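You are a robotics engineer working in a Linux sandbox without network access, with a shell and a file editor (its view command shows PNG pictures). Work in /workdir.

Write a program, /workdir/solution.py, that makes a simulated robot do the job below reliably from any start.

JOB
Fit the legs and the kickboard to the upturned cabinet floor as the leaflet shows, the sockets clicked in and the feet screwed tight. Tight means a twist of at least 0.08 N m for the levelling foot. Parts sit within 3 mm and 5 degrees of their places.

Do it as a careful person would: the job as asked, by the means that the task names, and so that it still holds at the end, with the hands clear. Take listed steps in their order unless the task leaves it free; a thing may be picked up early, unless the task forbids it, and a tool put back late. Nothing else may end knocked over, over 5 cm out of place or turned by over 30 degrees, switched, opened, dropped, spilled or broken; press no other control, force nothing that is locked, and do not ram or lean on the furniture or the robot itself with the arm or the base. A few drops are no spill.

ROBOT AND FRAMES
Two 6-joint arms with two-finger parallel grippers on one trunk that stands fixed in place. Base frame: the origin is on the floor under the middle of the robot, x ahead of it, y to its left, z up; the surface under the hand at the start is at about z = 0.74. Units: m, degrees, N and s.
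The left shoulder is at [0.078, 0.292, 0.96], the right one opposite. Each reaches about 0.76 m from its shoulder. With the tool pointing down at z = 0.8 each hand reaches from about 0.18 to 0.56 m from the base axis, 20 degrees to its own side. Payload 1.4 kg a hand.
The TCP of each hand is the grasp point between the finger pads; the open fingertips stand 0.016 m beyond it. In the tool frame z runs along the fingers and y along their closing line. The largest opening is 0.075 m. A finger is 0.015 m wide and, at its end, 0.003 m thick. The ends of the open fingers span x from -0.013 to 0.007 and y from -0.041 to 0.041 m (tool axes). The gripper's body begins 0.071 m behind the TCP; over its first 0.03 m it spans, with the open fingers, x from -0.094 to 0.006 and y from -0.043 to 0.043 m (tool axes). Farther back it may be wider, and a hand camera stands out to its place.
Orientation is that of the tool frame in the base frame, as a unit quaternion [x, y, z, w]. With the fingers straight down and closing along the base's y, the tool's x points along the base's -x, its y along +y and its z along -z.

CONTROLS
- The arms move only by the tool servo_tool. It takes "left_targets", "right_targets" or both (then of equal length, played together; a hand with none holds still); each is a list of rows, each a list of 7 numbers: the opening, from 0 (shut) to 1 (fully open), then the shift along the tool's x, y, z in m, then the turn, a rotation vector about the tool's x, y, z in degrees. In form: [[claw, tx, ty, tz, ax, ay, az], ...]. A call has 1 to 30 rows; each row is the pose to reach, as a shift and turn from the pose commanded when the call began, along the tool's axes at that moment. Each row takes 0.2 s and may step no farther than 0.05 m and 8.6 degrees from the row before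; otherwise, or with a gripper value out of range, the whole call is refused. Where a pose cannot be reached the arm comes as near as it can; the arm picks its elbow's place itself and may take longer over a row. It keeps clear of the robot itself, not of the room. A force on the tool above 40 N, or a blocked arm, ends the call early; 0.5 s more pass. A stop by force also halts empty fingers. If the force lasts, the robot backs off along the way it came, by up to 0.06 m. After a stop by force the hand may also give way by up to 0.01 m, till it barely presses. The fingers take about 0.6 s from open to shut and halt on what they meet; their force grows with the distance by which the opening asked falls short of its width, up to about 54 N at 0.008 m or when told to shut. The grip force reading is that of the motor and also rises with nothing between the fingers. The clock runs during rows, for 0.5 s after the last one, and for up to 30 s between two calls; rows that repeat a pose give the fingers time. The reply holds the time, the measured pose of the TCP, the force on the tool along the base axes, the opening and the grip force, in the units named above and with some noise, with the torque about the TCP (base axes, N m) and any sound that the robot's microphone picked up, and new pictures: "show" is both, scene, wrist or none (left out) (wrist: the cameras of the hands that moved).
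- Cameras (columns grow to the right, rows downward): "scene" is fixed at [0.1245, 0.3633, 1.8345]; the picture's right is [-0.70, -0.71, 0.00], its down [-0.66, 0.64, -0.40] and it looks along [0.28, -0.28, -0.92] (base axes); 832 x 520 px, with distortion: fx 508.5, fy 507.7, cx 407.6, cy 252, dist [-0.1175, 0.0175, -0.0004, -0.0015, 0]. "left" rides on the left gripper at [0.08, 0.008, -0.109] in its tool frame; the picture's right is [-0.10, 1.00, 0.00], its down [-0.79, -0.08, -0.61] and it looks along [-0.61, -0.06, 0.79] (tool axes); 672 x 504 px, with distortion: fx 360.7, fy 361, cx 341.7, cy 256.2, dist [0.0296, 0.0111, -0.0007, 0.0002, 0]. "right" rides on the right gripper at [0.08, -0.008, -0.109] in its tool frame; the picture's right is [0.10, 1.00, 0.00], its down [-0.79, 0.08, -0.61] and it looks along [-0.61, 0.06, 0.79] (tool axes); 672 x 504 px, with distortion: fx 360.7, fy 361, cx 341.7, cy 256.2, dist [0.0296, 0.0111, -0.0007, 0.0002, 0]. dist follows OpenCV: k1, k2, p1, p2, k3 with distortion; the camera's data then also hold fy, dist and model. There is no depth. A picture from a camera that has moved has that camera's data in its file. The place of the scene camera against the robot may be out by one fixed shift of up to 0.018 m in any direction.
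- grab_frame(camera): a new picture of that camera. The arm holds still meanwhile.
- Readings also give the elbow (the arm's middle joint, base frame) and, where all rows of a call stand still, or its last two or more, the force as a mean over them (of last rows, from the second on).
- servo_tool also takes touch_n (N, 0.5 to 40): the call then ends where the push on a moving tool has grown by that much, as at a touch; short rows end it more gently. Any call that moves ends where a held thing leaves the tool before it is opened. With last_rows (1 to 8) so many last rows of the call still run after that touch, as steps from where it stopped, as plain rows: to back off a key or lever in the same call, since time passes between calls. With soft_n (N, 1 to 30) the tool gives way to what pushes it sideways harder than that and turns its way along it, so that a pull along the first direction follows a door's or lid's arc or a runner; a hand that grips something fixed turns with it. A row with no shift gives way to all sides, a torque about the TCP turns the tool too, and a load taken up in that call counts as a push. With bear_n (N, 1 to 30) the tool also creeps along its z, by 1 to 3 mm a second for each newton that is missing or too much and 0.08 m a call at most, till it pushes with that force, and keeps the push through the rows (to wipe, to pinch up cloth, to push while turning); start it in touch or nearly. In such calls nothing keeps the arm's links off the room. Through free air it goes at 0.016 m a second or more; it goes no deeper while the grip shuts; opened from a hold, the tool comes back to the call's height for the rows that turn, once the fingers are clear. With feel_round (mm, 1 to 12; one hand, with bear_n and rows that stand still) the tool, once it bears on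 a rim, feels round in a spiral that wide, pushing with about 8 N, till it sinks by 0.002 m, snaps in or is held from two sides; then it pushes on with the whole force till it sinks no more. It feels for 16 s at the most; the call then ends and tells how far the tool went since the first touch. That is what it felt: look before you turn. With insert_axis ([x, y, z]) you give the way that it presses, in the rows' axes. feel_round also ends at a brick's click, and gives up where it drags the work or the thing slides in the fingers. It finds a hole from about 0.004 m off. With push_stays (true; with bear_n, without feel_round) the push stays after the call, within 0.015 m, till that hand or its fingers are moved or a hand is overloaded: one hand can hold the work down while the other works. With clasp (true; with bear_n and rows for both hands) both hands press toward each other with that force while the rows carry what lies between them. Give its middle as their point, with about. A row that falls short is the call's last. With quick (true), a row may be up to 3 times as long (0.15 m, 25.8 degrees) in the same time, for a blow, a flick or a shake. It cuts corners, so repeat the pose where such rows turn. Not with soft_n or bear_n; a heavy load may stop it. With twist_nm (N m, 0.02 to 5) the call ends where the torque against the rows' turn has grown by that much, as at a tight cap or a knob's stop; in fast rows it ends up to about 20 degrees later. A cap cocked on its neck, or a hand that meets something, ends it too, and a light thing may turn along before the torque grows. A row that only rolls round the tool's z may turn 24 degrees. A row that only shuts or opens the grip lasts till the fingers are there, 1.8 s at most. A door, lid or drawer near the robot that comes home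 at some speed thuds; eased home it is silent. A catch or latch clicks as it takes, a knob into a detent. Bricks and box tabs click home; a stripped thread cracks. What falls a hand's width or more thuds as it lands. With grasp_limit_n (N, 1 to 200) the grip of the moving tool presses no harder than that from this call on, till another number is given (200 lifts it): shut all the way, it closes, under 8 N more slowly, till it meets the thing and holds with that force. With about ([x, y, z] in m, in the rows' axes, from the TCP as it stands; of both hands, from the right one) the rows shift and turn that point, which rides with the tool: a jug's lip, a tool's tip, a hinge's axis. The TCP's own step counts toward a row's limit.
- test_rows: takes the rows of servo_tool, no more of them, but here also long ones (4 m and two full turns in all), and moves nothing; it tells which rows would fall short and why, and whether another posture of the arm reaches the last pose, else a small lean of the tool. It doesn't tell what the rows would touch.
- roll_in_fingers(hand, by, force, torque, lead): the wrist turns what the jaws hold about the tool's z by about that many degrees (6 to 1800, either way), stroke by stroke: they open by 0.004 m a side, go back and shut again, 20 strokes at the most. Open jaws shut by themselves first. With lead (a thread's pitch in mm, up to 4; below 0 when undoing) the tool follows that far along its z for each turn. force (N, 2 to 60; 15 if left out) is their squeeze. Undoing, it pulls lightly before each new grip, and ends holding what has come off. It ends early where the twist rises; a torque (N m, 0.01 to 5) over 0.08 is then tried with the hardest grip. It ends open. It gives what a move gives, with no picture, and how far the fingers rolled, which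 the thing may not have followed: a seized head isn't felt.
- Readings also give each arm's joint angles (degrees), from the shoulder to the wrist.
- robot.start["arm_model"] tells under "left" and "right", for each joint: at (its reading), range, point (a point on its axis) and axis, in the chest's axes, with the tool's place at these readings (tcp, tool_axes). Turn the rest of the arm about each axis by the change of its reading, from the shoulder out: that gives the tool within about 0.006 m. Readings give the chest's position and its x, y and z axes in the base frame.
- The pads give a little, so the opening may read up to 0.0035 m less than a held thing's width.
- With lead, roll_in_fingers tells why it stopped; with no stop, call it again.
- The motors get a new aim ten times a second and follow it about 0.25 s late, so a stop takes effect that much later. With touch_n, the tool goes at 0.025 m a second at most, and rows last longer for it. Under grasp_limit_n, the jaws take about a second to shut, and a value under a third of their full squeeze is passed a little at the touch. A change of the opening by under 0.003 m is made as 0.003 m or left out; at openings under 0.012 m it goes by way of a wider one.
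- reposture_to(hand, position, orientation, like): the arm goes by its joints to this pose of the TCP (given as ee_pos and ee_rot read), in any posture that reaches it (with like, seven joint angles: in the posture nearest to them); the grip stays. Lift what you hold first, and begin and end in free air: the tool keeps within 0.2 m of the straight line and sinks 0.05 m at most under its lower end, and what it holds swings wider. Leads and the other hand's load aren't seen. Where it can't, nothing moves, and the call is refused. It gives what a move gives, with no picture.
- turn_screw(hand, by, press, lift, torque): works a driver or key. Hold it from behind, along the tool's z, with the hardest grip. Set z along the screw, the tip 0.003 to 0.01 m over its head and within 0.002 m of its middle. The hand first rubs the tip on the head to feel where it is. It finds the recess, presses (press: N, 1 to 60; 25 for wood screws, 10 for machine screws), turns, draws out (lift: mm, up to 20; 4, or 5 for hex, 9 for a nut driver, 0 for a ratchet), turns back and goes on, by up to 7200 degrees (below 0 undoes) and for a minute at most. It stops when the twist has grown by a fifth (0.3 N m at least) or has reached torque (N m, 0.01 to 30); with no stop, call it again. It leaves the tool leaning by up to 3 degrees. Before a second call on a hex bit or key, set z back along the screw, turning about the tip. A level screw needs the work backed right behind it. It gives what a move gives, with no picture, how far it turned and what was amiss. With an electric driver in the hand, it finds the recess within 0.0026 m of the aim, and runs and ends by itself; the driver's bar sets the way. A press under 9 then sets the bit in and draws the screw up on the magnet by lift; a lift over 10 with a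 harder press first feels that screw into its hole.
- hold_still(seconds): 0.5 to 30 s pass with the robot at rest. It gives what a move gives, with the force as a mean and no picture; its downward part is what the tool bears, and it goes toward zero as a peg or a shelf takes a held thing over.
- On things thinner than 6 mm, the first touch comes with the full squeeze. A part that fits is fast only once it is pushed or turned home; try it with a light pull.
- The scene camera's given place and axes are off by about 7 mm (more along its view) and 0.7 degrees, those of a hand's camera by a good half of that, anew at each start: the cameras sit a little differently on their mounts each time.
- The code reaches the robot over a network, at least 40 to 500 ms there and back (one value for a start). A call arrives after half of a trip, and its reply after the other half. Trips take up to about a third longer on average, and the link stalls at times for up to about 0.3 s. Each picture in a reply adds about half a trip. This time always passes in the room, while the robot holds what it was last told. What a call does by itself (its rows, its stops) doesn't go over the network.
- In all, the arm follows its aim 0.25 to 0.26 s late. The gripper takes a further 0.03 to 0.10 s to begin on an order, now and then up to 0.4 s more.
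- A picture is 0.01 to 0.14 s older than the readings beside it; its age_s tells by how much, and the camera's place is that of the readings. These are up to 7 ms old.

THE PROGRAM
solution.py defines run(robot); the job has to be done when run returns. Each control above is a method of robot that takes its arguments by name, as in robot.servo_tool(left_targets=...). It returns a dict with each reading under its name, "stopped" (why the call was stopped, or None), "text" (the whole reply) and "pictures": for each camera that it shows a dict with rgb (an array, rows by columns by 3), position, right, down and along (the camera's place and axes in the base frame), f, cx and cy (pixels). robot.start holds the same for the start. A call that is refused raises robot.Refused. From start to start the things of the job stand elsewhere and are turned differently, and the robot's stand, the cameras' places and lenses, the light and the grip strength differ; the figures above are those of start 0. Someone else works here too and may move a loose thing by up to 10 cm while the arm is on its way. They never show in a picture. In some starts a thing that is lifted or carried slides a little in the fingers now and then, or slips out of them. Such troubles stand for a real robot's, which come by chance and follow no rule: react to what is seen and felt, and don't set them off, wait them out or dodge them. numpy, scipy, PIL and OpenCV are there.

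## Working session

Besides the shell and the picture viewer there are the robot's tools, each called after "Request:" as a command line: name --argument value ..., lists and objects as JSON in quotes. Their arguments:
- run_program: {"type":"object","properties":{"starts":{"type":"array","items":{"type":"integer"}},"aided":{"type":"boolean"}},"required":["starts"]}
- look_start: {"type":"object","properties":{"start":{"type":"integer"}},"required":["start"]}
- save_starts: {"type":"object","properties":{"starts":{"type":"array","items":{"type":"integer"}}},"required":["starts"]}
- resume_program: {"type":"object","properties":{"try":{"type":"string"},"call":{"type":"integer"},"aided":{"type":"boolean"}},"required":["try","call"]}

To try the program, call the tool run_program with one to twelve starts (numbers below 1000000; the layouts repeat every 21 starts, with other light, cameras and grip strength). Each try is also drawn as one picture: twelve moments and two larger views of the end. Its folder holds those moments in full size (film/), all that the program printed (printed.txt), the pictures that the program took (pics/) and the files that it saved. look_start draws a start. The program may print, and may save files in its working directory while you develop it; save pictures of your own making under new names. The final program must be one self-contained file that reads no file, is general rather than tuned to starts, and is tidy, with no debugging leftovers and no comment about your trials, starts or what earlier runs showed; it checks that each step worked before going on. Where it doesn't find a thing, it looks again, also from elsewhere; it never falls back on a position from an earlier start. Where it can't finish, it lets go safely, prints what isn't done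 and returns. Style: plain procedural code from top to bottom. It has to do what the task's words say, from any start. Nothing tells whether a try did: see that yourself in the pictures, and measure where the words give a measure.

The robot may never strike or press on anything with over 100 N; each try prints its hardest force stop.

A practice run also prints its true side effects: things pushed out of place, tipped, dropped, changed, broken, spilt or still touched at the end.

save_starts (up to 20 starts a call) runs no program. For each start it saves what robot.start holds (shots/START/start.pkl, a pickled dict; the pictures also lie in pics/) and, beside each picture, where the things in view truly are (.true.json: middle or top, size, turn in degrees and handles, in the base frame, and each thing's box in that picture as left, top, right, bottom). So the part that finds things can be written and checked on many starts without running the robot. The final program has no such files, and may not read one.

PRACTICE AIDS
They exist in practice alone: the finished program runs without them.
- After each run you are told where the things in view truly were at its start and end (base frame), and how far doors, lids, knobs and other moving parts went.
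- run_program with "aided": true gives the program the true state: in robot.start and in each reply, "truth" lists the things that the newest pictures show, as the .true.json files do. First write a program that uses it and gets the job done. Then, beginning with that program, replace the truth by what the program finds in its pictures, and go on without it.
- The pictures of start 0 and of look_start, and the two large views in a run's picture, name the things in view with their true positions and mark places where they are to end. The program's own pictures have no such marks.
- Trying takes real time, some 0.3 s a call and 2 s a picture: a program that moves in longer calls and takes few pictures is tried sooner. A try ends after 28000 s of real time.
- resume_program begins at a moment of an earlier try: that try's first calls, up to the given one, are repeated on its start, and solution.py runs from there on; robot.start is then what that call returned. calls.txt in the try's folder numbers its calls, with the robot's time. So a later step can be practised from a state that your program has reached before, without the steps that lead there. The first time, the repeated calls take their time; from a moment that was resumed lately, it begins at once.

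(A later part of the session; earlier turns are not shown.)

```bash
cd /workdir && cat src/p50_calibration.py src/p55_survey.py
```

```text
# ---------------------------------------------------------------- the floor, and calibration by it

FLOOR_TOP = TABLE + 0.016
SEATS = np.array([(-115, -75, 0), (115, -75, 0), (-115, 52, 0), (115, 52, 0)]) * MM
HOLES = np.array([seat + (x * MM, y * MM, 0) for seat in SEATS for x, y in PEGS])


def camera_at(hand, q, way, errors):
    tool = inverse(STANCE[hand]) @ tool_at(hand, q + joint_error(hand, q, way, errors))
    return stance_of(hand, errors) @ tool @ frame(turn_of(errors[9:12]), errors[6:9]) @ ARMS[hand]["seat"]


def place_view(view):
    """Put a hand camera's view where the present calibration has it."""
    hand, errors = view["hand"], ARMS[view["hand"]]["errors"]
    view["pose"] = camera_at(hand, view["q"], view["way"], errors)
    view["tool"] = tool_at(hand, view["q"] + joint_error(hand, view["q"], view["way"], errors))
    view["own"] = hand_things(view["tool"], view["opening"]) + view["beside"]
    return view


def arm_things(hand):
    """Shapes that cover an arm in the other hand's pictures."""
    balls = rough_balls(hand, posture(hand))
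    return hand_things(tool_now(hand), ARMS[hand]["opening"]) + [
        {"kind": "link", "pose": frame(place=ball[:3])} for ball in np.delete(balls, 7, 0)]


def hand_view(hand, reply=None):
    """The view in a reply, or a new one."""
    pictures = reply["pictures"] if reply else {}
    if hand not in pictures:
        pictures = WORLD["robot"].grab_frame(camera=hand)["pictures"]
    arm = ARMS[hand]
    view = make_view(pictures[hand], None, WORLD["white"][hand])
    q = joints_for(hand, STANCE[hand] @ picture_pose(pictures[hand]) @ inverse(arm["seat"]))
    return place_view(dict(view, hand=hand, q=q, way=arm["way"], opening=arm["opening"],
                           beside=arm_things(other_hand(hand))))


def view_from(hand, q):
    """The view that a posture would give, without a new picture."""
    view = make_view(ARMS[hand]["picture"], None, WORLD["white"][hand])
    return place_view(dict(view, hand=hand, q=as_read(hand, q), way=0.0,
                           opening=ARMS[hand]["opening"], beside=arm_things(other_hand(hand))))


def floor_things(pose):
    return [{"kind": "floor", "pose": pose}] + [
        {"kind": "holes", "pose": pose @ frame(place=seat)} for seat in SEATS]


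def dark_dots(view, height, radius):
    """Pixels of the dark dots that could be round holes of that radius at that height."""
    grey = cv2.GaussianBlur(view["rgb"].mean(2), (0, 0), 0.7)
    size = 2 * int(radius * view["f"][0] / (view["pose"][2, 3] - height) * 1.6) + 7
    ground = cv2.morphologyEx(grey, cv2.MORPH_CLOSE,
                              cv2.getStructuringElement(cv2.MORPH_ELLIPSE, (size, size)))
    _, _, stats, middles = cv2.connectedComponentsWithStats((grey < 0.72 * ground).astype(np.uint8))
    rays = to_rays(view, middles)
    depth = (view["pose"][2, 3] - height) / np.maximum(-rays[:, 2], 0.05)
    area = np.pi * (radius * view["f"][0] / depth) ** 2 * np.maximum(-rays[:, 2], 0.05)
    filled = stats[:, 4] > 0.4 * stats[:, 2] * stats[:, 3]
    return middles[filled & (stats[:, 4] > 0.3 * area) & (stats[:, 4] < 2.5 * area)]


def floor_guesses(view):
    """Floor poses that would explain the holes in a view, the likeliest first."""
    pixels = dark_dots(view, FLOOR_TOP, 0.0047)
    if len(pixels) < 6:
        return []
    dots = on_level(view, pixels, FLOOR_TOP)
    first, second = np.nonzero(np.triu(np.abs(cdist(dots, dots) - 0.0566) < 0.008))
    middles = (dots[first] + dots[second]) / 2
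    middles = middles[(np.abs(cdist(middles, dots) - 0.0283) < 0.005).sum(1) >= 3]
    found = {}
    for (a, b), (k, l) in product(combinations(middles, 2), permutations(SEATS, 2)):
        if abs(np.linalg.norm(a - b) / np.linalg.norm(k - l) - 1) < 0.12:
            turn = rot_z(np.arctan2(*(b - a)[1::-1]) - np.arctan2(*(l - k)[1::-1]))
            pose = frame(turn, (a + b) / 2 - turn @ (k + l) / 2)
            apart = cdist(apply(pose, HOLES), dots)
            holes = np.nonzero(apart.min(1) < 0.014)[0]
            if len(holes) >= 6:
                found[tuple(zip(holes, apart.argmin(1)[holes]))] = pose
    guesses = []
    for pairs in sorted(found, key=len, reverse=True)[:6]:
        holes, seen = np.array(pairs).T
        pose = found[pairs]
        for width in (8, 4, 2, 1, 1):
            points = apply(pose, HOLES[holes])
            miss = pixels[seen] - project(view, points)
            weight = np.tile(1 / (1 + (miss ** 2).sum(1) / width ** 2), 2)
            rows = np.vstack([edge_rows(view, points, np.tile(normal, (len(points), 1)), pose[:3, 3])
                              for normal in np.eye(2)])
            pose = moved(pose, np.linalg.solve((rows.T * weight) @ rows
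                                               + np.diag(spread(10, 2) ** -2),
                                               rows.T @ (weight * miss.T.ravel())))
        guesses.append(pose)
    return guesses


def sight_floor(view):
    """The floor's fit in a view: from where it is known to be, else from its holes."""
    others = drawn(WORLD["floor"])
    if WORLD["floor"]:
        fit = fit_edges([view], floor_things(WORLD["floor"]["pose"]), others, spread(15, 2), (8, 4, 2, 2))
        if fit["share"] > 0.7 and fit["count"] > 80:
            return fit
    fits = [fit_edges([view], floor_things(guess), others, spread(15, 2), (8, 4, 2))
            for guess in floor_guesses(view)]
    fits = [fit for fit in fits if fit["share"] > 0.58 and fit["count"] > 60]
    return max(fits, key=lambda fit: fit["count"] * fit["share"], default=None)


def balance_white(view, pose):
    """Scale a camera's colours so that the floor comes out white."""
    spots = apply(pose, box(np.linspace(-0.16, 0.16, 17), np.linspace(-0.11, 0.11, 12), [0]))
    pixels = project(view, spots)
    pixels = pixels[inside_picture(view, pixels, 2)].astype(int)
    colours = view["rgb"][pixels[:, 1], pixels[:, 0]]
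    level = colours.sum(1)
    white = np.median(colours[level >= np.percentile(level, 60)], 0)
    WORLD["white"][view["hand"]] *= white
    view["rgb"] /= white


def add_sighting(view, fit):
    """Keep where the floor puts the camera, and how sure that is."""
    arm = fit["pose"][:3, 3] - view["pose"][:3, 3]
    carry = np.block([[np.eye(3), np.cross(arm, np.eye(3)).T], [np.zeros((3, 3)), np.eye(3)]])
    doubt = carry @ np.linalg.inv(fit["info"] / 4 + np.diag(spread(50, 10) ** -2)) @ carry.T
    rows = jacobian(view["hand"], view["q"], view["pose"][:3, 3])
    doubt += rows @ rows.T * (0.06 * DEG) ** 2 + np.diag(spread(0.2, 0.03) ** 2)
    WORLD["sightings"].append({
        "hand": view["hand"], "q": view["q"], "way": view["way"],
        "camera": inverse(fit["pose"]) @ view["pose"],
        "weight": np.linalg.cholesky(np.linalg.inv(doubt)).T})


def calibrate():
    """Fit both arms' errors and the floor's place to all sightings."""
    start = WORLD["floor"]["pose"]
    count = len(ERRORS)
    groups = [(hand, k * count, {key: np.array([s[key] for s in WORLD["sightings"]
                                                 if s["hand"] == hand])
                                 for key in ("q", "way", "camera", "weight")})
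              for k, hand in enumerate(HANDS)]

    def floor_of(x):
        return frame(rot_z(yaw_of(start) + 0.1 * x[-1]),
                     (*(start[:2, 3] + 0.1 * x[-3:-1]), FLOOR_TOP))

    def misses(x):
        parts = [x]
        for hand, at, seen in groups:
            if len(seen["q"]):
                cameras = camera_at(hand, seen["q"], seen["way"],
                                    ERRORS + ERROR_SPREAD * x[at:at + count])
                miss = (seen["weight"] @ step_between(cameras, floor_of(x) @ seen["camera"])[..., None])
                parts.append((miss / (1 + (miss ** 2).sum(1, keepdims=True) / 40) ** 0.35).ravel())
        return np.concatenate(parts)

    x = np.concatenate([(ARMS[hand]["errors"] - ERRORS) / ERROR_SPREAD for hand in HANDS]
                       + [np.zeros(3)])
    x = least_squares(misses, x, method="lm", max_nfev=12 * len(x), xtol=1e-4, ftol=1e-4).x
    for hand, at, _ in groups:
        ARMS[hand]["errors"] = ERRORS + ERROR_SPREAD * x[at:at + count]
        STANCE[hand] = stance_of(hand, ARMS[hand]["errors"])
    move_floor(floor_of(x))


def move_floor(pose):
    change = pose @ inverse(WORLD["floor"]["pose"])
    for thing in WORLD["things"]:
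        if "seat" in thing:
            thing["pose"] = change @ thing["pose"]
    WORLD["floor"]["pose"] = pose


def know_floor(view, fit):
    """Begin with a level floor where a first view has it."""
    eye, place = view["pose"][:3, 3], fit["pose"][:3, 3]
    place = eye + (place - eye) * (FLOOR_TOP - eye[2]) / (place[2] - eye[2])
    WORLD["floor"] = {"kind": "floor", "pose": frame(rot_z(yaw_of(fit["pose"])), place)}
    WORLD["things"].append(WORLD["floor"])


def lookouts(hand, point, distances, count):
    """Random postures from which the camera has the point, or one each, clear of the fingers."""
    random = WORLD["random"]
    turns = hand_turn(bearing_of(hand, point) + random.uniform(-80, 80, count) * DEG,
                      random.uniform(-35, 70, count) * DEG, random.uniform(-35, 35, count) * DEG)
    spots = np.c_[random.uniform(-0.3, 0.3, count), random.uniform(-0.42, -0.15, count),
                  np.ones(count)]
    spots = apply(ARMS[hand]["seat"], unit(spots) * random.uniform(*distances, (count, 1)))
    postures = joints_for(hand, frame(turns, point - (turns @ spots[..., None])[..., 0]))
    return postures[leeway(postures) > 3 * DEG]


def high_and_clear(hand, postures, height):
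    """Those postures that keep the hand above all that may stand on the table."""
    tips = apply(tool_at(hand, postures), hand_balls(WIDEST)[:, :3])
    postures = postures[(tips[..., 2] - 0.8 * np.maximum(tips[..., 0] - 0.55, 0)).min(1) > height]
    postures = postures[postures[:, 2] > 38 * DEG]
    return postures[room(hand, postures) > 0.04]


def calibration_tour(hand, count=12):
    """Look at the floor from postures that differ as much as they can."""
    middle = WORLD["floor"]["pose"][:3, 3] if WORLD["floor"] else np.array([0.38, 0.06, FLOOR_TOP])
    postures = high_and_clear(hand, lookouts(hand, middle, (0.28, 0.42), 4000), 0.935)
    postures = postures[tool_at(hand, postures)[:, 2, 2] < -np.cos(50 * DEG)]
    scale = np.array([3.0, 1.5, 1.0, 1.0, 1.5, 0.7])
    chosen = [np.argmin(np.abs((postures - np.median(postures, 0)) * scale).sum(1))]
    while len(chosen) < count:
        chosen.append(np.argmax(cdist(postures * scale, postures[chosen] * scale).min(1)))
    todo, seen = list(postures[chosen]), 0
    while todo:
        near = int(np.argmin([np.abs(q - posture(hand)).sum() for q in todo])) if seen else 0
        view = hand_view(hand, travel(hand, todo.pop(near), rest=2, show="wrist"))
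        fit = sight_floor(view)
        if fit is None:
            continue
        if not WORLD["floor"]:
            know_floor(view, fit)
        if not seen:
            balance_white(view, fit["pose"])
        seen += 1
        add_sighting(view, fit)
        calibrate()
        WORLD["views"].append(view)
    if seen < count // 2:
        raise RuntimeError("the %s camera doesn't find the cabinet floor" % hand)


# ---------------------------------------------------------------- finding the things on the table

def level_grid(low, high, step):
    """Points on the table between two corners, in rows along y."""
    xs, ys = (np.arange(a, b, step) for a, b in zip(low, high))
    return np.stack(np.meshgrid(xs, ys, [TABLE], indexing="ij"), -1)[:, :, 0]


AREA = np.array([(0.15, -0.62), (0.95, 0.72)])
CELL = 0.005
PLACES = level_grid(*AREA, CELL)
LEVELS = (np.arange(28) + 0.7) * CELL
COUNTS = {"socket": 4, "leg": 4, "clip": 2, "foot": 4, "board": 1}
# The ways in which a thing may lie: tilt, and the range and step of its headings.
RESTS = {"socket": [(0, 90, 15), (180, 90, 15), (105, 360, 20)],
         "leg": [(0, 1, 1), (90, 360, 15)],
         "foot": [(0, 1, 1), (180, 1, 1), (50, 360, 20), (68, 360, 20), (85, 360, 20)],
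         "clip": [(0, 360, 15)], "board": [(0, 180, 3)], "block": [(0, 90, 3)],
         "leaflet": [(0, 180, 2)]}


def survey_postures(hand, count):
    """Postures whose pictures together show the hand's side of the table from several sides."""
    cells = level_grid(*AREA, 0.04).reshape(-1, 3) + 0.03 * UP
    cells = cells[(SIDE[hand] * cells[:, 1] > -0.03) & (cells[:, 0] < 0.79 + 0.07 * SIDE[hand])]
    aims = cells[WORLD["random"].integers(len(cells), size=5000)]
    postures = high_and_clear(hand, lookouts(hand, aims, (0.28, 0.5), len(aims)), 0.935)
    cameras = tool_at(hand, postures) @ ARMS[hand]["seat"]
    local = apply(inverse(cameras), cells)
    x, y = np.moveaxis(local[..., :2] / np.maximum(local[..., 2:], 0.01), -1, 0)
    rays = cells - cameras[:, None, :3, 3]
    worth = ((np.abs(x) < 0.8) & (y > -0.6) & (y < np.where(np.abs(x) > 0.5, 0.05, -0.13))
             ) * np.minimum(0.4 / np.linalg.norm(rays, axis=-1), 1) ** 2
    rays, chosen = unit(rays), []
    for thing in things_of("board") + things_of("leaflet"):
        for back in np.arange(0, 0.25, 0.015):
            worth *= distance_to(thing, cells - back * rays) > 0
    while len(chosen) < count:
        chosen.append(np.argmax(worth.sum(1)))
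        apart = np.linalg.norm(rays - rays[chosen[-1]], axis=-1)
        worth = worth * (1 - np.sqrt(worth[chosen[-1]] / (worth.max(0) + 1e-9))
                         * np.clip(0.9 - apart, 0.45, 1))
    return list(postures[chosen])


def survey_tour(hand, count=10):
    todo, views = survey_postures(hand, count), []
    while todo:
        near = int(np.argmin([np.abs(q - posture(hand)).sum() for q in todo]))
        views.append(hand_view(hand, travel(hand, todo.pop(near), claw=1.0, rest=2, show="wrist")))
    return views


def colour_maps(view, things):
    """Where a view shows each colour, and how far it sees there before a known thing; half size."""
    red, green, blue = cv2.split(cv2.GaussianBlur(view["rgb"], (0, 0), 1.0)[::2, ::2] + 0.02)
    rays = to_rays(view, 2 * np.indices(red.shape)[::-1].reshape(2, -1).T) @ view["pose"][:3, :3]
    material, depth, _ = (a.reshape(red.shape) for a in cast(view, things + view["own"], rays[:, :2]))
    level = (red + green + blue) / 3
    dark, cool, verdant = level < 0.36, red < 1.18 * blue, green > 1.06 * red
    masks = {GREEN: verdant & ~dark, WOOD: red > 1.16 * green,
             WHITE: (red < 1.25 * blue) & ~verdant & (material != WHITE),
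             BLACK: dark | cool & ~verdant & ((level < 0.55) | (material != WHITE))}
    maps = {colour: np.where(ndimage.maximum_filter(mask, 2), 1, np.where(dark, 0, -1))
            for colour, mask in masks.items()}
    return maps, np.where(ndimage.maximum_filter(material == HAND, 9),
                          ndimage.minimum_filter(depth, 9), ndimage.minimum_filter(depth, 3))


def volumes(views, things, colours):
    """Per colour and cell over the table, how well the views agree that the cell is of it."""
    points = (PLACES[:, :, None] + LEVELS[:, None] * UP).reshape(-1, 3).astype(np.float32)
    hits, misses = np.zeros((2, len(colours), len(points)), np.float32)
    for view in views:
        maps, depth = colour_maps(view, things)
        back = inverse(view["pose"]).astype(np.float32)
        x, y, z = back[:3, :3] @ points.T + back[:3, 3:]
        seen = np.nonzero((np.abs(x) < z) & (np.abs(y) < 0.75 * z))[0]
        pixels = to_pixels(view, np.c_[x[seen], y[seen]] / z[seen, None])
        inside = inside_picture(view, pixels, 2)
        seen, (column, row) = seen[inside], np.rint(pixels[inside] / 2).astype(int).T
        weight = np.minimum(0.45 / z[seen], 1) ** 2 * (z[seen] < depth[row, column])
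        for k, colour in enumerate(colours):
            value = maps[colour][row, column]
            hits[k, seen] += weight * (value > 0)
            misses[k, seen] += weight * (value < 0)
    agreement = np.exp(-misses / (0.6 + 0.12 * hits)) * (hits + 0.2) / (hits + 0.6)
    return agreement.reshape(len(colours), *PLACES.shape[:2], len(LEVELS))


def corners(kind):
    return np.vstack([piece["points"] for piece in SHAPES[kind]])


def resting(kind, turn):
    """The pose in which a thing, turned so, just touches the level plane z = 0."""
    return frame(turn, -(corners(kind) @ turn.T)[:, 2].min() * UP)


def template(kind, pose, levels):
    """Weights on cells: for those inside the thing, against those just outside of it."""
    points = apply(pose, corners(kind))
    half = int(np.abs(points[:, :2]).max() / CELL) + 4
    across = np.arange(-half, half + 1) * CELL
    cells = np.stack(np.meshgrid(across, across, levels[levels < points[:, 2].max() + 0.016],
                                 indexing="ij"), -1)
    local = apply(inverse(pose), cells.reshape(-1, 3))
    gap = np.min([(local @ piece["planes"][:, :3].T + piece["planes"][:, 3]).max(1)
                  for piece in SHAPES[kind]], 0).reshape(cells.shape[:3])
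    inside, shell = gap < 0.0005, (gap > 0.005) & (gap < 0.014)
    return (inside / inside.sum() - shell / shell.sum()).astype(np.float32)


def ground_at(points):
    """The height of what a part would stand on: table, cabinet floor, block or a hole in it."""
    ground = np.full(points.shape[:-1], TABLE)
    for thing in things_of("floor") + things_of("block"):
        local = np.abs(apply(inverse(thing["pose"]), points)[..., :2])
        if thing["kind"] == "floor":
            ground[(local < (0.17, 0.12)).all(-1)] = FLOOR_TOP
        else:
            ground[(local < 0.078).all(-1)] = TABLE + 0.041
            ground[np.linalg.norm(local - 0.04, axis=-1) < 0.008] = TABLE + 0.012
    return ground


def match(volume, kind, rest, levels=slice(None)):
    """For each place on the table, the best score of a way to lie, and the pose that has it."""
    tilt, period, step = rest
    poses = np.array([resting(kind, rot_z(yaw * DEG) @ rot_x(tilt * DEG))
                      for yaw in range(0, period, step)])
    ground = ground_at(PLACES) - TABLE
    raises = np.rint(ground / CELL).astype(int)
    scores = np.zeros((len(poses), *ground.shape))
    for pose, score in zip(poses, scores):
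        weights = np.moveaxis(template(kind, pose, LEVELS[levels]), 2, 0)
        for raised in np.unique(raises):
            slabs = np.moveaxis(volume[:, :, raised:][:, :, levels], 2, 0)
            score += (raises == raised) * sum(
                cv2.filter2D(slab, -1, weight, borderType=cv2.BORDER_REPLICATE)
                for slab, weight in zip(slabs, weights))
    return scores.max(0), shifted(poses[scores.argmax(0)], PLACES + ground[..., None] * UP)


def peak(scores):
    return np.unravel_index(scores.argmax(), scores.shape)


def fit_turned(views, thing, slack, reaches):
    """Fit a thing's edges; a leg's spigot and a foot's flats hardly show how they are turned."""
    others = drawn(thing)
    fit = fit_edges(views, [thing], others, slack, reaches)
    turns = {"leg": (-30, 30), "foot": (-10, 10)}.get(thing["kind"], ()) if fit["share"] > 0.5 else ()
    return max([fit] + [fit_edges(views, [dict(thing, pose=fit["pose"] @ frame(rot_z(turn * DEG)))],
                                  others, slack, (4, 3, reaches[-1])) for turn in turns],
               key=lambda fit: fit["share"])


def slack_of(thing):
    """How far a thing at rest may be from where it is thought to be."""
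    if abs(thing["pose"][2, 2]) < np.cos(10 * DEG):
        return spread(10, 12)
    return np.r_[0.01, 0.01, 0.01 if thing["kind"] == "board" else 0.001, 0.004, 0.004, 0.2]


def confirm(views, thing):
    """Fit a thing in the views that show it best, and tell the share and count of agreeing edges."""
    others, slack = drawn(thing), slack_of(thing)
    counts = np.array([len(visible_edges(view, [thing], others, 4, 6.0)[0]) for view in views])
    views = [views[k] for k in np.argsort(-counts)[:5] if counts[k] > max(0.4 * counts.max(), 4)]
    placed = dict(thing, pose=fit_turned(views, thing, slack, (12, 8, 5, 3))["pose"])
    fits = [fit_edges([view], [placed], others, slack / 3, (4, 2), spacing=2.0) for view in views]
    dbg("confirm", thing["kind"], (middle_of(placed) / MM).round(), tilt_of(placed["pose"]) / DEG, np.mean([f["share"] for f in fits] or [0.0]))  #D
    return dict(placed, share=np.mean([fit["share"] for fit in fits] or [0.0]),
                count=sum(fit["count"] for fit in fits))


def find_fixture(views, volume, kind, levels):
    """Add the block or the board, from the best places of its colour."""
    scores, poses = match(volume, kind, RESTS[kind][0], levels)
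    for _ in range(8):
        pose = poses[peak(scores)]
        thing = max((confirm(views, {"kind": kind, "pose": pose @ frame(rot_z(turn))})
                     for turn in (0, np.pi)), key=lambda thing: thing["count"] * thing["share"])
        if thing["share"] > 0.58:
            WORLD["things"].append(thing)
            return
        scores[np.linalg.norm(PLACES - pose[:3, 3], axis=-1) < 0.02] = 0


def overlaps(thing, depth):
    points = apply(thing["pose"], SKINS[thing["kind"]])
    return any(distance_to(other, points).min() < -depth for other in obstacles(thing)
               if other["kind"] in COUNTS)


def best_part(views, guesses, least):
    found = [confirm(views, thing) for thing in guesses if not overlaps(thing, 0.008)]
    return max((thing for thing in found if thing["share"] > least and not overlaps(thing, 0.005)),
               key=lambda thing: thing["share"], default=None)


def swung(thing, angle):
    """The thing turned about the vertical through its middle."""
    middle = middle_of(thing)
    return dict(thing, pose=frame(rot_z(angle), middle) @ shifted(thing["pose"], -middle))


def find_parts(views, volume):
    """Add the loose parts, the clearest first; at each place all likely ways to lie compete."""
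    maps = []
    for kind in ("socket", "leg", "clip", "foot"):
        for rest in RESTS[kind] * (len(things_of(kind)) < COUNTS[kind]):
            scores, poses = match(volume, kind, rest)
            maps.append((kind, rest[0], scores, poses, middle_of({"kind": kind, "pose": poses})))
    for _ in range(45):
        maps = [m for m in maps if len(things_of(m[0])) < COUNTS[m[0]] and m[2].max() > 0.28]
        if not maps:
            break
        most, middle = max(((m[2].max(), m[4][peak(m[2])]) for m in maps), key=lambda pair: pair[0])
        upright, fallen = [], []
        for kind, tilt, scores, poses, middles in maps:
            apart = np.linalg.norm((middles - middle)[..., :2], axis=-1)
            place = peak(scores * (apart < 0.02))
            if scores[place] > 0.65 * most:
                (fallen if tilt else upright).append({"kind": kind, "pose": poses[place]})
            scores[apart < 0.012] = 0
        dbg("part", (middle / MM).round(), most)  #D
        turned = [swung(thing, turn * DEG) for thing in fallen for turn in range(45, 360, 45)
                  if tilt_of(thing["pose"]) < 3 and most > 0.45]
        thing = (best_part(views, upright, 0.78 - 0.25 * most) or best_part(views, fallen, 0.75)
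                 or best_part(views, turned, 0.68))
        if thing:
            WORLD["things"].append(thing)
            for _, _, scores, _, middles in maps:
                scores[distance_to(thing, middles) < 0.012] = 0


def things_of(kind):
    return [t for t in WORLD["things"] if t["kind"] == kind]


def middle_of(thing):
    points = corners(thing["kind"])
    return apply(thing["pose"], (0, 0, (points[:, 2].min() + points[:, 2].max()) / 2))


def find_things(views):
    """Find all that isn't fitted anew."""
    WORLD["things"] = [t for t in WORLD["things"] if "seat" in t or t["kind"] in ("floor", "stand")]
    green, wood = volumes(views, drawn(), (GREEN, WOOD))
    find_fixture(views, wood, "block", slice(5, 12, 2))
    if not things_of("board"):
        find_fixture(views, green, "board", slice(1, None, 4))
    if things_of("board") and not things_of("stand"):
        WORLD["things"].append({"kind": "stand",
                                "pose": standing(things_of("board")[0]["pose"], TABLE)})
    white, = volumes(views, drawn(), (WHITE,))
    scores, poses = match(white, "leaflet", RESTS["leaflet"][0], slice(0, 3))
    dbg("leaflet", scores.max(), poses[peak(scores)][:2, 3], yaw_of(poses[peak(scores)]) / DEG)  #D
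    if scores.max() > 0.2:
        WORLD["things"].append({"kind": "leaflet", "pose": poses[peak(scores)]})
    find_parts(views, volumes(views, drawn(), (BLACK,))[0])


def refind_floor(views):
    """Follow the floor if it has been moved."""
    fits = [fit for fit in map(sight_floor, views[::2]) if fit]
    if fits:
        pose = standing(max(fits, key=lambda fit: fit["count"] * fit["share"])["pose"], FLOOR_TOP)
        if np.abs(step_between(WORLD["floor"]["pose"], pose) / spread(4, 1)).max() > 1:
            move_floor(pose)


def survey():
    """Look over the table, and once more from other places if something is missing."""
    views, WORLD["views"] = [place_view(view) for view in WORLD["views"]], []
    for _ in range(2):
        for hand in HANDS[::-1]:
            park(other_hand(hand))
            views += survey_tour(hand)
        dbg_views(views)  #D
        if WORLD["ground"] is not None:
            refind_floor(views)
        find_things(views)
        dbg_world()  #D
        if all(len(things_of(kind)) == count for kind, count in COUNTS.items()):
            break
    if WORLD["ground"] is None:
        points = np.vstack([apply(t["pose"], corners(t["kind"])) for t in WORLD["things"]])
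        WORLD["ground"] = ConvexHull(points[:, :2]).equations
    WORLD["known"] = True
```

```bash
cd /workdir && cat src/p60_planning.py src/p65_handling.py
```

```text
# ---------------------------------------------------------------- planning moves

PAD = np.array([-0.002, 0.0, 0.008])
# Per part: its width in the fingers, how low on it their tips may go, the least height of the
# pads' middle, how much higher the very tips still hold it, and the grip force.
HOLDS = {"socket": (0.046, 0.0185, 0.027, 0.008, 200), "leg": (0.032, 0.05, 0.06, 0.023, 200),
         "clip": (0.042, 0.003, 0.008, 0.003, 22), "foot": (0.053, 0.042, 0.052, 0.009, 200),
         "board": (0.016, 0.093, 0.1, 0.0, 200)}
# Per part: its height over the floor when it is home, how far above that it enters, and how
# far off it may be there.
FITS = {"socket": (-0.010, 0.010, 0.0013), "leg": (0.0057, 0.0223, 0.002),
        "clip": (0.028, 0.073, 0.0013), "foot": (0.0703, 0.030, 0.002),
        "board": (0.0, 0.032, 0.002)}
# Per part: in how many turns it fits, the most that the hand may slant while fitting it, and the
# most strain.
LIMITS = {"socket": (4, 29, 0.2), "leg": (4, 41, 0.34), "clip": (1, 41, 0.34),
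          "foot": (12, 41, 0.34), "board": (1, 91, 0.9)}
SIDE_REST = {"socket": 105 * DEG, "leg": 90 * DEG, "foot": 71 * DEG}


def open_width(kind):
    return float(np.clip(HOLDS[kind][0] + 0.02, 0.045, WIDEST))


def grip_choices(kind):
    """Rows of yaw, pitch, shift (mm), whether only the tips hold, and what the choice costs."""
    if kind == "board":
        return [(yaw, pitch, shift, 0, (shift / 240) ** 2) for yaw, pitch, shift in
                product((0, 180), range(-90, 91, 3), range(-150, 151, 10))]
    yaws = [yaw for yaw in np.arange(0, 360, 7.5) if kind != "clip" or abs(yaw % 180 - 90) < 38]
    pitches = range(-40, 61, 4) if kind == "clip" else range(-135, 136, 5)
    rows = [(yaw, pitch, 0, 0, 0.0) for yaw, pitch in product(yaws, pitches)]
    for shift, cost, least in ((0, 0.06, 0), (8, 0.09, 0), (15, 0.14, 0), (-6, 0.2, 50), (-10, 0.3, 55)):
        rows += [(yaw, pitch, shift, 1, cost) for yaw, pitch in product(yaws, range(least, 76, 3))]
    return rows


def grips_of(kind):
    """Tool poses, in a part's frame, that hold it, and their costs."""
    width, low, middle, spare, _ = HOLDS[kind]
    yaw, pitch, shift, shallow, cost = np.array(grip_choices(kind), float).T
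    turns = hand_turn(yaw * DEG, pitch * DEG)
    depth = -(turns @ (np.array([(-0.010, 0, 0.016), (0.007, 0, 0.016)]) - PAD).T)[:, 2].min(1)
    pads = np.c_[MM * shift * np.cos(yaw * DEG), MM * shift * np.sin(yaw * DEG),
                 np.maximum(low + depth, middle) + shallow * spare]
    grips = frame(turns, pads) @ frame(place=-PAD)
    balls = hand_balls(width + 0.004)
    gap = distance_to({"kind": kind, "pose": np.eye(4)}, apply(grips, balls[:, :3])) - balls[:, 3]
    good = (gap.min(1) > 0) & (gap[:, -len(BODY_BALLS):].min(1) > 0.003)
    return grips[good], cost[good]


GRIPS = {kind: grips_of(kind) for kind in HOLDS}


def home_of(kind, seat, turn=0.0):
    """A part's fitted pose in the floor's frame."""
    place = np.array([0, 0.0985, 0]) if kind == "board" else SEATS[seat]
    return frame(rot_z(turn), place + FITS[kind][0] * UP)


def backed_off(tools, distance):
    """Tool poses drawn back, halfway between straight up and along the fingers."""
    return shifted(tools, distance * unit(UP - tools[..., :3, 2]))


def strain(hand, tools, opening, things, rise=0.035, slack=0.0):
    """What it costs the hand to work at each tool pose and over it; infinite where it can't.

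    With a slack of 1, the margins that a plan keeps may be used up.
    """
    shape, tools = tools.shape[:-2], tools.reshape(-1, 4, 4)
    cost = np.full(len(tools), np.inf)
    keep = np.nonzero(leeway(joints_for(hand, tools)) > (1.5 - 3.5 * slack) * DEG)[0]
    q, above = joints_for(hand, tools[keep]), joints_for(hand, shifted(tools[keep], rise * UP))
    gap = np.where(leeway(above) > -(1 + 3.5 * slack) * DEG, 1.0, -1.0)
    for postures in (q, joints_for(hand, backed_off(tools[keep], 0.025)), above):
        clear = np.nonzero(gap > -0.003 * slack)[0]
        for part in np.array_split(clear, len(clear) // 4000 + 1) if len(clear) else []:
            gap[part] = np.minimum(gap[part], clearance(hand, postures[part], opening, things))
    pads, wrist = apply(tools[keep], PAD), chain(hand, q)[1][:, 3:5, :2]
    total = (np.linalg.norm(wrist - pads[:, None, :2], axis=-1).sum(1) + 0.02 * np.abs(q[:, 5])
             + 0.03 * np.maximum(1 - leeway(q) / (10 * DEG), 0)
             + 0.5 * np.maximum(48 * DEG - np.minimum(q, above)[:, 2], 0))
    for failed in WORLD["failed"]:
        total += 0.08 * ((np.linalg.norm(pads - failed[:3, 3], axis=1) < 0.06)
                         & ((tools[keep, :3, :3] * failed[:3, :3]).sum((1, 2)) > 2.9))
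    cost[keep] = np.where(gap > -0.003 * slack, total + 25 * np.maximum(0.007 - gap, 0), np.inf)
    return cost.reshape(shape)


def turns_of(kind):
    return np.arange(LIMITS[kind][0]) * 2 * np.pi / LIMITS[kind][0]


def seat_costs(hand, thing, seat, grips, slack=0.0):
    """Per turn of the part and grip, the cost of fitting it at a seat."""
    kind = thing["kind"]
    things = [t for t in obstacles(thing) if t.get("seat") != seat or kind in ("leg", "board")]
    upright = grips[:, 2, 2] < -np.cos((LIMITS[kind][1] + 8 * slack) * DEG)
    costs = np.full((LIMITS[kind][0], len(grips)), np.inf)
    tools = (WORLD["floor"]["pose"] @ home_of(kind, seat, turns_of(kind)))[:, None] @ grips[upright]
    costs[:, upright] = strain(hand, tools, open_width(kind), things, FITS[kind][1] + 0.012, slack)
    return np.where(costs < LIMITS[kind][2] + 0.25 * slack, costs, np.inf)


def pick_costs(hand, thing, poses, grips, slack=0.0):
    """Per pose of a part and grip, the cost of taking it up or putting it down there."""
    tools = poses[..., None, :, :] @ grips
    slant = np.abs(tools[..., 2, 1])
    level = slant < np.sin((8 + 12 * slack) * DEG)
    costs = np.full(level.shape, np.inf)
    costs[level] = 0.4 * strain(hand, tools[level], open_width(thing["kind"]), obstacles(thing),
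                                slack=slack)
    return costs + 0.4 * slant


def takings(thing):
    """The poses in which a part can be taken; the board's top may be drawn near in its stand."""
    pose = thing["pose"]
    if not any(distance_to(stand, pose[:3, 3]) < 0 for stand in things_of("stand")):
        return pose[None]
    pivot = frame(place=0.012 * UP)
    leans = frame(rot_x(np.sign(pose[0, 1]) * np.array([0, 3, 6]) * DEG))
    return standing(pose, pose[2, 3]) @ pivot @ leans @ inverse(pivot)


def picks_of(thing):
    """Per hand and grip, the cost of taking a part from where it is."""
    grips, costs = GRIPS[thing["kind"]]
    return {hand: pick_costs(hand, thing, takings(thing), grips).min(0) + costs for hand in HANDS}


def fits_of(thing, seat):
    """Per hand and grip, the cost of fitting a part at a seat."""
    grips, costs = GRIPS[thing["kind"]]
    firm = costs < 0.1
    fits = {hand: np.full(len(grips), np.inf) for hand in HANDS}
    for hand in HANDS:
        fits[hand][firm] = seat_costs(hand, thing, seat, grips[firm]).min(0) + 7 * costs[firm]
    return fits


def is_fallen(thing):
    return tilt_of(thing["pose"]) > 20 * DEG


def board_rests(board):
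    """Poses in which the board can stand free on the table, the roomiest first."""
    poses = frame(rot_z(np.arange(0, 360, 15) * DEG)[:, None], level_grid(*AREA, 0.04).reshape(-1, 3))
    poses = poses.reshape(-1, 4, 4)
    ends = apply(poses, [(-0.17, 0, 0), (0.17, 0, 0)])[..., :2]
    poses = poses[(ends @ WORLD["ground"][:, :2].T + WORLD["ground"][:, 2]).max((1, 2)) < 0.01]
    spine = apply(poses, box(np.linspace(-0.17, 0.17, 12), [0], (0.01, 0.06)))
    gap = np.min([distance_to(t, spine).min(1) - 0.02 * (t["kind"] in COUNTS)
                  for t in obstacles(board) + [TRUNK]], 0)
    order = np.argsort(-np.minimum(gap, 0.08) + WORLD["random"].uniform(0, 0.02, len(gap)))
    return poses[order[gap[order] > 0.025][:500]]


def rest_poses(thing):
    """Poses in which a part can be put down: the small ones on the cabinet floor's free middle."""
    kind, pose = thing["kind"], thing["pose"]
    if kind == "board":
        return board_rests(thing)
    spots = apply(WORLD["floor"]["pose"], box((-0.035, 0.035), (-0.075, -0.025, 0.025, 0.075), [0]))
    for other in obstacles(thing, WORLD["floor"]):
        spots = spots[distance_to(other, spots + 0.02 * UP) > 0.045]
    tilts = [np.eye(3)]
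    if is_fallen(thing) and kind in SIDE_REST:
        tilts.append(rot_x(SIDE_REST[kind]) @ rot_z(np.arctan2(pose[2, 0], pose[2, 1])))
    poses = np.array([resting(kind, rot_z(yaw * DEG) @ tilt)
                      for tilt in tilts for yaw in range(0, 360, 15)])
    poses = shifted(poses, -middle_of({"kind": kind, "pose": poses}) * (1, 1, 0))
    return shifted(poses, spots[:, None]).reshape(-1, 4, 4)


def some_of(costs, count):
    """Indices of some cheap choices, not all alike."""
    order = np.argsort(costs + WORLD["random"].uniform(0, 0.06, len(costs)))[:count]
    return order[np.isfinite(costs[order])]


def staged_plan(thing, picks, fits):
    """The first move of the cheapest way to a seat that puts the part down on the way."""
    poses, (grips, costs) = rest_poses(thing), GRIPS[thing["kind"]]
    level = (np.abs((thing["pose"] @ grips)[:, 2, 1]) < np.sin(4 * DEG)) & (costs == 0)
    chosen = {hand: np.unique(np.concatenate([some_of(picks[hand], 60), some_of(fits[hand], 90),
                                              np.nonzero(level & is_fallen(thing))[0]]))
              for hand in HANDS}
    rests = {hand: pick_costs(hand, thing, poses, grips[chosen[hand]]) for hand in HANDS}
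    to_go = np.full(len(poses), np.inf)
    for _ in range(3):
        onward = {hand: np.minimum(fits[hand][chosen[hand]], 0.3 + (rests[hand] + to_go[:, None])
                                   .min(0, initial=np.inf)) + costs[chosen[hand]] for hand in HANDS}
        to_go = np.min([(rests[hand] + onward[hand]).min(1, initial=np.inf) for hand in HANDS], 0)
    plan, least = None, np.inf
    for hand in HANDS:
        total = picks[hand][chosen[hand]] + rests[hand] + to_go[:, None]
        if total.min(initial=np.inf) < least:
            least, (pose, grip) = total.min(), peak(-total)
            plan = {"hand": hand, "thing": thing, "seat": None, "pose": poses[pose],
                    "grip": grips[chosen[hand][grip]]}
    return plan


def plan_move(things, seats):
    """The next move: share the parts out to the seats, and serve the farthest seat first."""
    picks = [picks_of(thing) for thing in things]
    fits = [fits_of(things[0], seat) for seat in seats]
    direct = np.array([[[pick[hand] + fit[hand] for hand in HANDS] for fit in fits] for pick in picks])
    staged = np.array([[0.7 + min(min(pick[hand].min() for hand in HANDS), 5)] for pick in picks])
    table = np.minimum(direct.min((2, 3)), staged)
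    ahead = apply(WORLD["floor"]["pose"], SEATS[seats])[:, 0]
    for i, j in sorted(zip(*linear_sum_assignment(table)), key=lambda pair: -ahead[pair[1]]):
        plan = staged_plan(things[i], picks[i], fits[j]) if staged[i, 0] <= table[i, j] < 5 else None
        if plan:
            return plan
        if np.isfinite(direct[i, j].min()):
            side, grip = peak(-direct[i, j])
            return {"hand": HANDS[side], "thing": things[i], "seat": seats[j],
                    "grip": GRIPS[things[i]["kind"]][0][grip]}
    return None


def clearing_plan(things, seats):
    """A move that takes away what keeps the hands from these parts."""
    everything = WORLD["things"]
    middles = np.array([middle_of(thing) for thing in things])
    loose = [t for t in obstacles(*things) if t["kind"] in COUNTS and "seat" not in t]
    for blocker in sorted(loose, key=lambda t: distance_to(t, middles).min())[:4]:
        WORLD["things"] = obstacles(blocker)
        freed = plan_move(things, seats)
        WORLD["things"] = everything
        plan = freed and staged_plan(blocker, picks_of(blocker), fits_of(blocker, 2))
        if plan:
            return plan
    return None


# ---------------------------------------------------------------- taking parts up and putting them down

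SURE = {"socket": 0.82, "leg": 0.82, "clip": 0.72, "foot": 0.72}


def measure(view, thing, slack, reaches=(22, 11, 5, 3, 2)):
    fit = fit_turned([view], thing, slack, reaches)
    dbg_fit("m", [view], [thing], drawn(thing), fit)  #D
    return fit


def standing(pose, height):
    return frame(rot_z(yaw_of(pose)), (*pose[:2, 3], height))


def sight_part(view, thing, reaches=(22, 11, 5, 3, 2)):
    """Where a view has a part that is at rest."""
    fit = measure(view, thing, slack_of(thing) * (2, 2, 2, 1, 1, 1), reaches)
    if fit["share"] < 0.55:
        raise RuntimeError("a %s isn't where it was" % thing["kind"])
    return fit["pose"]


def holds(hand, kind):
    return abs(ARMS[hand]["opening"] + 0.001 - HOLDS[kind][0]) < (0.008 if kind == "foot" else 0.005)


def grasp(hand, kind, force):
    set_claw(hand, 0.0, 6, grasp_limit_n=force)
    dbg_arm("shut", hand)  #D
    if not holds(hand, kind):
        set_claw(hand, open_width(kind))
        raise RuntimeError("the fingers missed the %s" % kind)


def follow_up(planned, seen, kind):
    """The planned pose of a part, put where it is seen; a round one keeps its turn."""
    if kind in ("clip", "board"):
        return seen
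    axis = np.cross(planned[:3, 2], seen[:3, 2])
    return frame(turn_of(axis) @ planned[:3, :3], seen[:3, 3])


def pick(plan):
    """Take a part up, looking at it on the way down. Tells whether it was where the plan had it."""
    hand, thing, grip = plan["hand"], plan["thing"], plan["grip"]
    kind, planned, poses = thing["kind"], thing["pose"], takings(thing)
    lean = inverse(planned) @ poses[pick_costs(hand, thing, poses, grip[None])[:, 0].argmin()]
    park(other_hand(hand))
    reply = travel(hand, joints_for(hand, backed_off(planned @ lean @ grip, 0.05)),
                   claw=open_width(kind) / WIDEST, rest=2, show="wrist")
    seen = planned if kind == "board" else sight_part(hand_view(hand, reply), thing)
    thing["pose"] = frame(seen[:3, :3], (*seen[:2, 3], planned[2, 3]))
    change = step_between(planned, thing["pose"])
    turned = abs(wrap(change[5], 2 * np.pi / LIMITS[kind][0])) > 12 * DEG
    if np.linalg.norm(change[:3]) > 0.007 or (turned and kind != "foot" and not is_fallen(thing)):
        return False
    tool = follow_up(planned, seen, kind) @ lean @ grip
    unhindered(hand, glide(hand, backed_off(tool, 0.02), 0.3, rest=0))
    for _ in range(4):
        view = hand_view(hand, run_in(hand, joints_for(hand, tool), show="wrist"))
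        if kind != "board":
            seen = sight_part(view, dict(thing, pose=seen), (14, 6, 3, 2))
        tool = follow_up(planned, seen, kind) @ lean @ grip
        dbg_arm("at grasp", hand, tool)  #D
        if np.linalg.norm((inverse(tool) @ tool_now(hand))[:3, 3] * (1, 0.6, 1)) < 0.003:
            break
    grasp(hand, kind, HOLDS[kind][4])
    held = inverse(tool_now(hand)) @ seen @ lean
    held[1, 3] -= apply(held, apply(grip, PAD))[1]
    ARMS[hand]["held"] = {"thing": thing, "grip": held}
    unhindered(hand, glide(hand, raised(hand, 0.045 if kind == "board" else 0.035), 0.25))
    return True


def raised(hand, rise):
    """The tool's pose drawn up, or back where the arm doesn't reach so far."""
    tool = tool_now(hand)
    return next((pose for pose in (shifted(tool, rise * UP), backed_off(tool, rise),
                                   shifted(tool, rise / 2 * UP))
                 if leeway(joints_for(hand, pose)) > -4 * DEG), tool)


def part_now(hand):
    return tool_now(hand) @ ARMS[hand]["held"]["grip"]


def tool_for(hand, part):
    return part @ inverse(ARMS[hand]["held"]["grip"])


def over(pose, height):
    return shifted(pose, np.multiply.outer(height, UP))


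def height_over(hand, pose):
    return part_now(hand)[2, 3] - pose[2, 3]


def measure_grip(view, search=True):
    """Find how the part sits in the fingers; it may have slid or swung. Tells if it was found."""
    held = ARMS[view["hand"]]["held"]
    kind, fits = held["thing"]["kind"], []
    slides = np.arange(0, 0.043 if kind == "leg" else 0.015, 0.007)
    for swing, slide in product((0, 10, -10, 20, -20), slides) if search else [(0, 0)]:
        pose = view["tool"] @ frame(rot_y(swing * DEG)) @ held["grip"]
        thing = {"kind": kind, "pose": shifted(pose, -slide * UP)}
        fits.append(measure(view, thing, np.r_[0.004, 0.004, 0.004, 0.04, 0.04, 0.05]))
        if fits[-1]["share"] > SURE[kind]:
            break
    fit = max(fits, key=lambda fit: fit["share"])
    found = fit["share"] > SURE[kind] - 0.2 * search
    if found:
        held["grip"] = inverse(view["tool"]) @ fit["pose"]
    return found


def showing_place(hand, part):
    """A posture near to that pose of the held part, where its outline shows best."""
    held = ARMS[hand]["held"]
    shifts = np.vstack([prism(circle(0.06, 10), 0, 0.015), prism(circle(0.03, 5), 0.02, 0.05)])
    postures = joints_for(hand, tool_for(hand, shifted(part, shifts)))
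    scores = np.minimum(room(hand, postures) - 0.012, np.minimum(leeway(postures) + 2 * DEG, 0))
    for k in np.nonzero(scores == 0)[0]:
        view = view_from(hand, postures[k])
        thing = {"kind": held["thing"]["kind"], "pose": view["tool"] @ held["grip"]}
        channels = visible_edges(view, [thing], drawn(), 10)[2]
        scores[k] = (1 / (channels ** 2).sum(1)).sum() * (1 - 4 * shifts[k, 2])
    return postures[scores.argmax()]


def show_part(hand, near):
    """Measure the held part near a pose."""
    kind = ARMS[hand]["held"]["thing"]["kind"]
    view = hand_view(hand, travel(hand, showing_place(hand, near), rest=2, show="wrist"))
    if not holds(hand, kind) or not measure_grip(view):
        raise RuntimeError("the %s isn't in the fingers as it was" % kind)


def lower(hand, pose, height, force, side=0.0, step=0.002, **options):
    """Take the held part down to a height over a pose, with a push of that force."""
    kind, start = ARMS[hand]["held"]["thing"]["kind"], height_over(hand, pose)
    heights = np.linspace(start, height, int(abs(start - height) / step) + 3)[1:]
    postures = joints_for(hand, tool_for(hand, over(pose, heights)))
    load = jacobian(hand, postures[-1], pose[:3, 3])[:3].T @ (side - force * UP)
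    reply = follow(hand, postures, 1.0, load=load, free=False, rest=2, **options)
    dbg_part("lower %.0f %s" % (height / MM, force), hand, pose)  #D
    if not holds(hand, kind):
        raise RuntimeError("the %s has left the fingers" % kind)
    return reply


def let_go(hand):
    """Open without strain on the part, and draw the hand up. Returns the view from there."""
    thing = ARMS[hand]["held"]["thing"]
    thing["pose"], ARMS[hand]["held"] = part_now(hand), None
    follow(hand, posture(hand), free=False)
    goal = raised(hand, 0.045)
    set_claw(hand, open_width(thing["kind"]))
    dbg_arm("open", hand)  #D
    return hand_view(hand, unhindered(hand, glide(hand, goal, 0.4, rest=2, show="wrist")))


def best_rest(hand, wanted=None):
    """The wanted pose for putting the held part down, unless another suits the grip far better."""
    held = ARMS[hand]["held"]
    poses = rest_poses(dict(held["thing"], pose=part_now(hand)))
    poses = poses if wanted is None else np.concatenate([wanted[None], poses])
    costs = pick_costs(hand, held["thing"], poses, inverse(held["grip"])[None], 1.0)[:, 0]
    if wanted is not None:
        costs += 0.3 * np.linalg.norm(poses - wanted, axis=(1, 2)) ** 0.5
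    if not np.isfinite(costs.min(initial=np.inf)):
        raise RuntimeError("there is no place to put the %s down" % held["thing"]["kind"])
    return poses[costs.argmin()]


def put_down(hand, wanted=None):
    """Set the held part down, to take it anew."""
    thing = ARMS[hand]["held"]["thing"]
    pose = best_rest(hand, wanted)
    if thing["kind"] == "board":
        show_board(hand, over(pose, 0.05), [])
    else:
        show_part(hand, over(pose, 0.04))
    pose = best_rest(hand, pose)
    travel(hand, joints_for(hand, tool_for(hand, over(pose, 0.025))), 0.6)
    run_in(hand, joints_for(hand, tool_for(hand, over(pose, 0.005))))
    for height in (-0.001, -0.003):
        lower(hand, pose, height, 0)
    view = let_go(hand)
    thing["pose"] = frame(pose[:3, :3], (*thing["pose"][:2, 3], pose[2, 3]))
    if thing["kind"] == "board":
        view = hand_view(other_hand(hand))
    seen = sight_part(view, thing)
    thing["pose"] = frame(seen[:3, :3], (*seen[:2, 3], pose[2, 3]))
```

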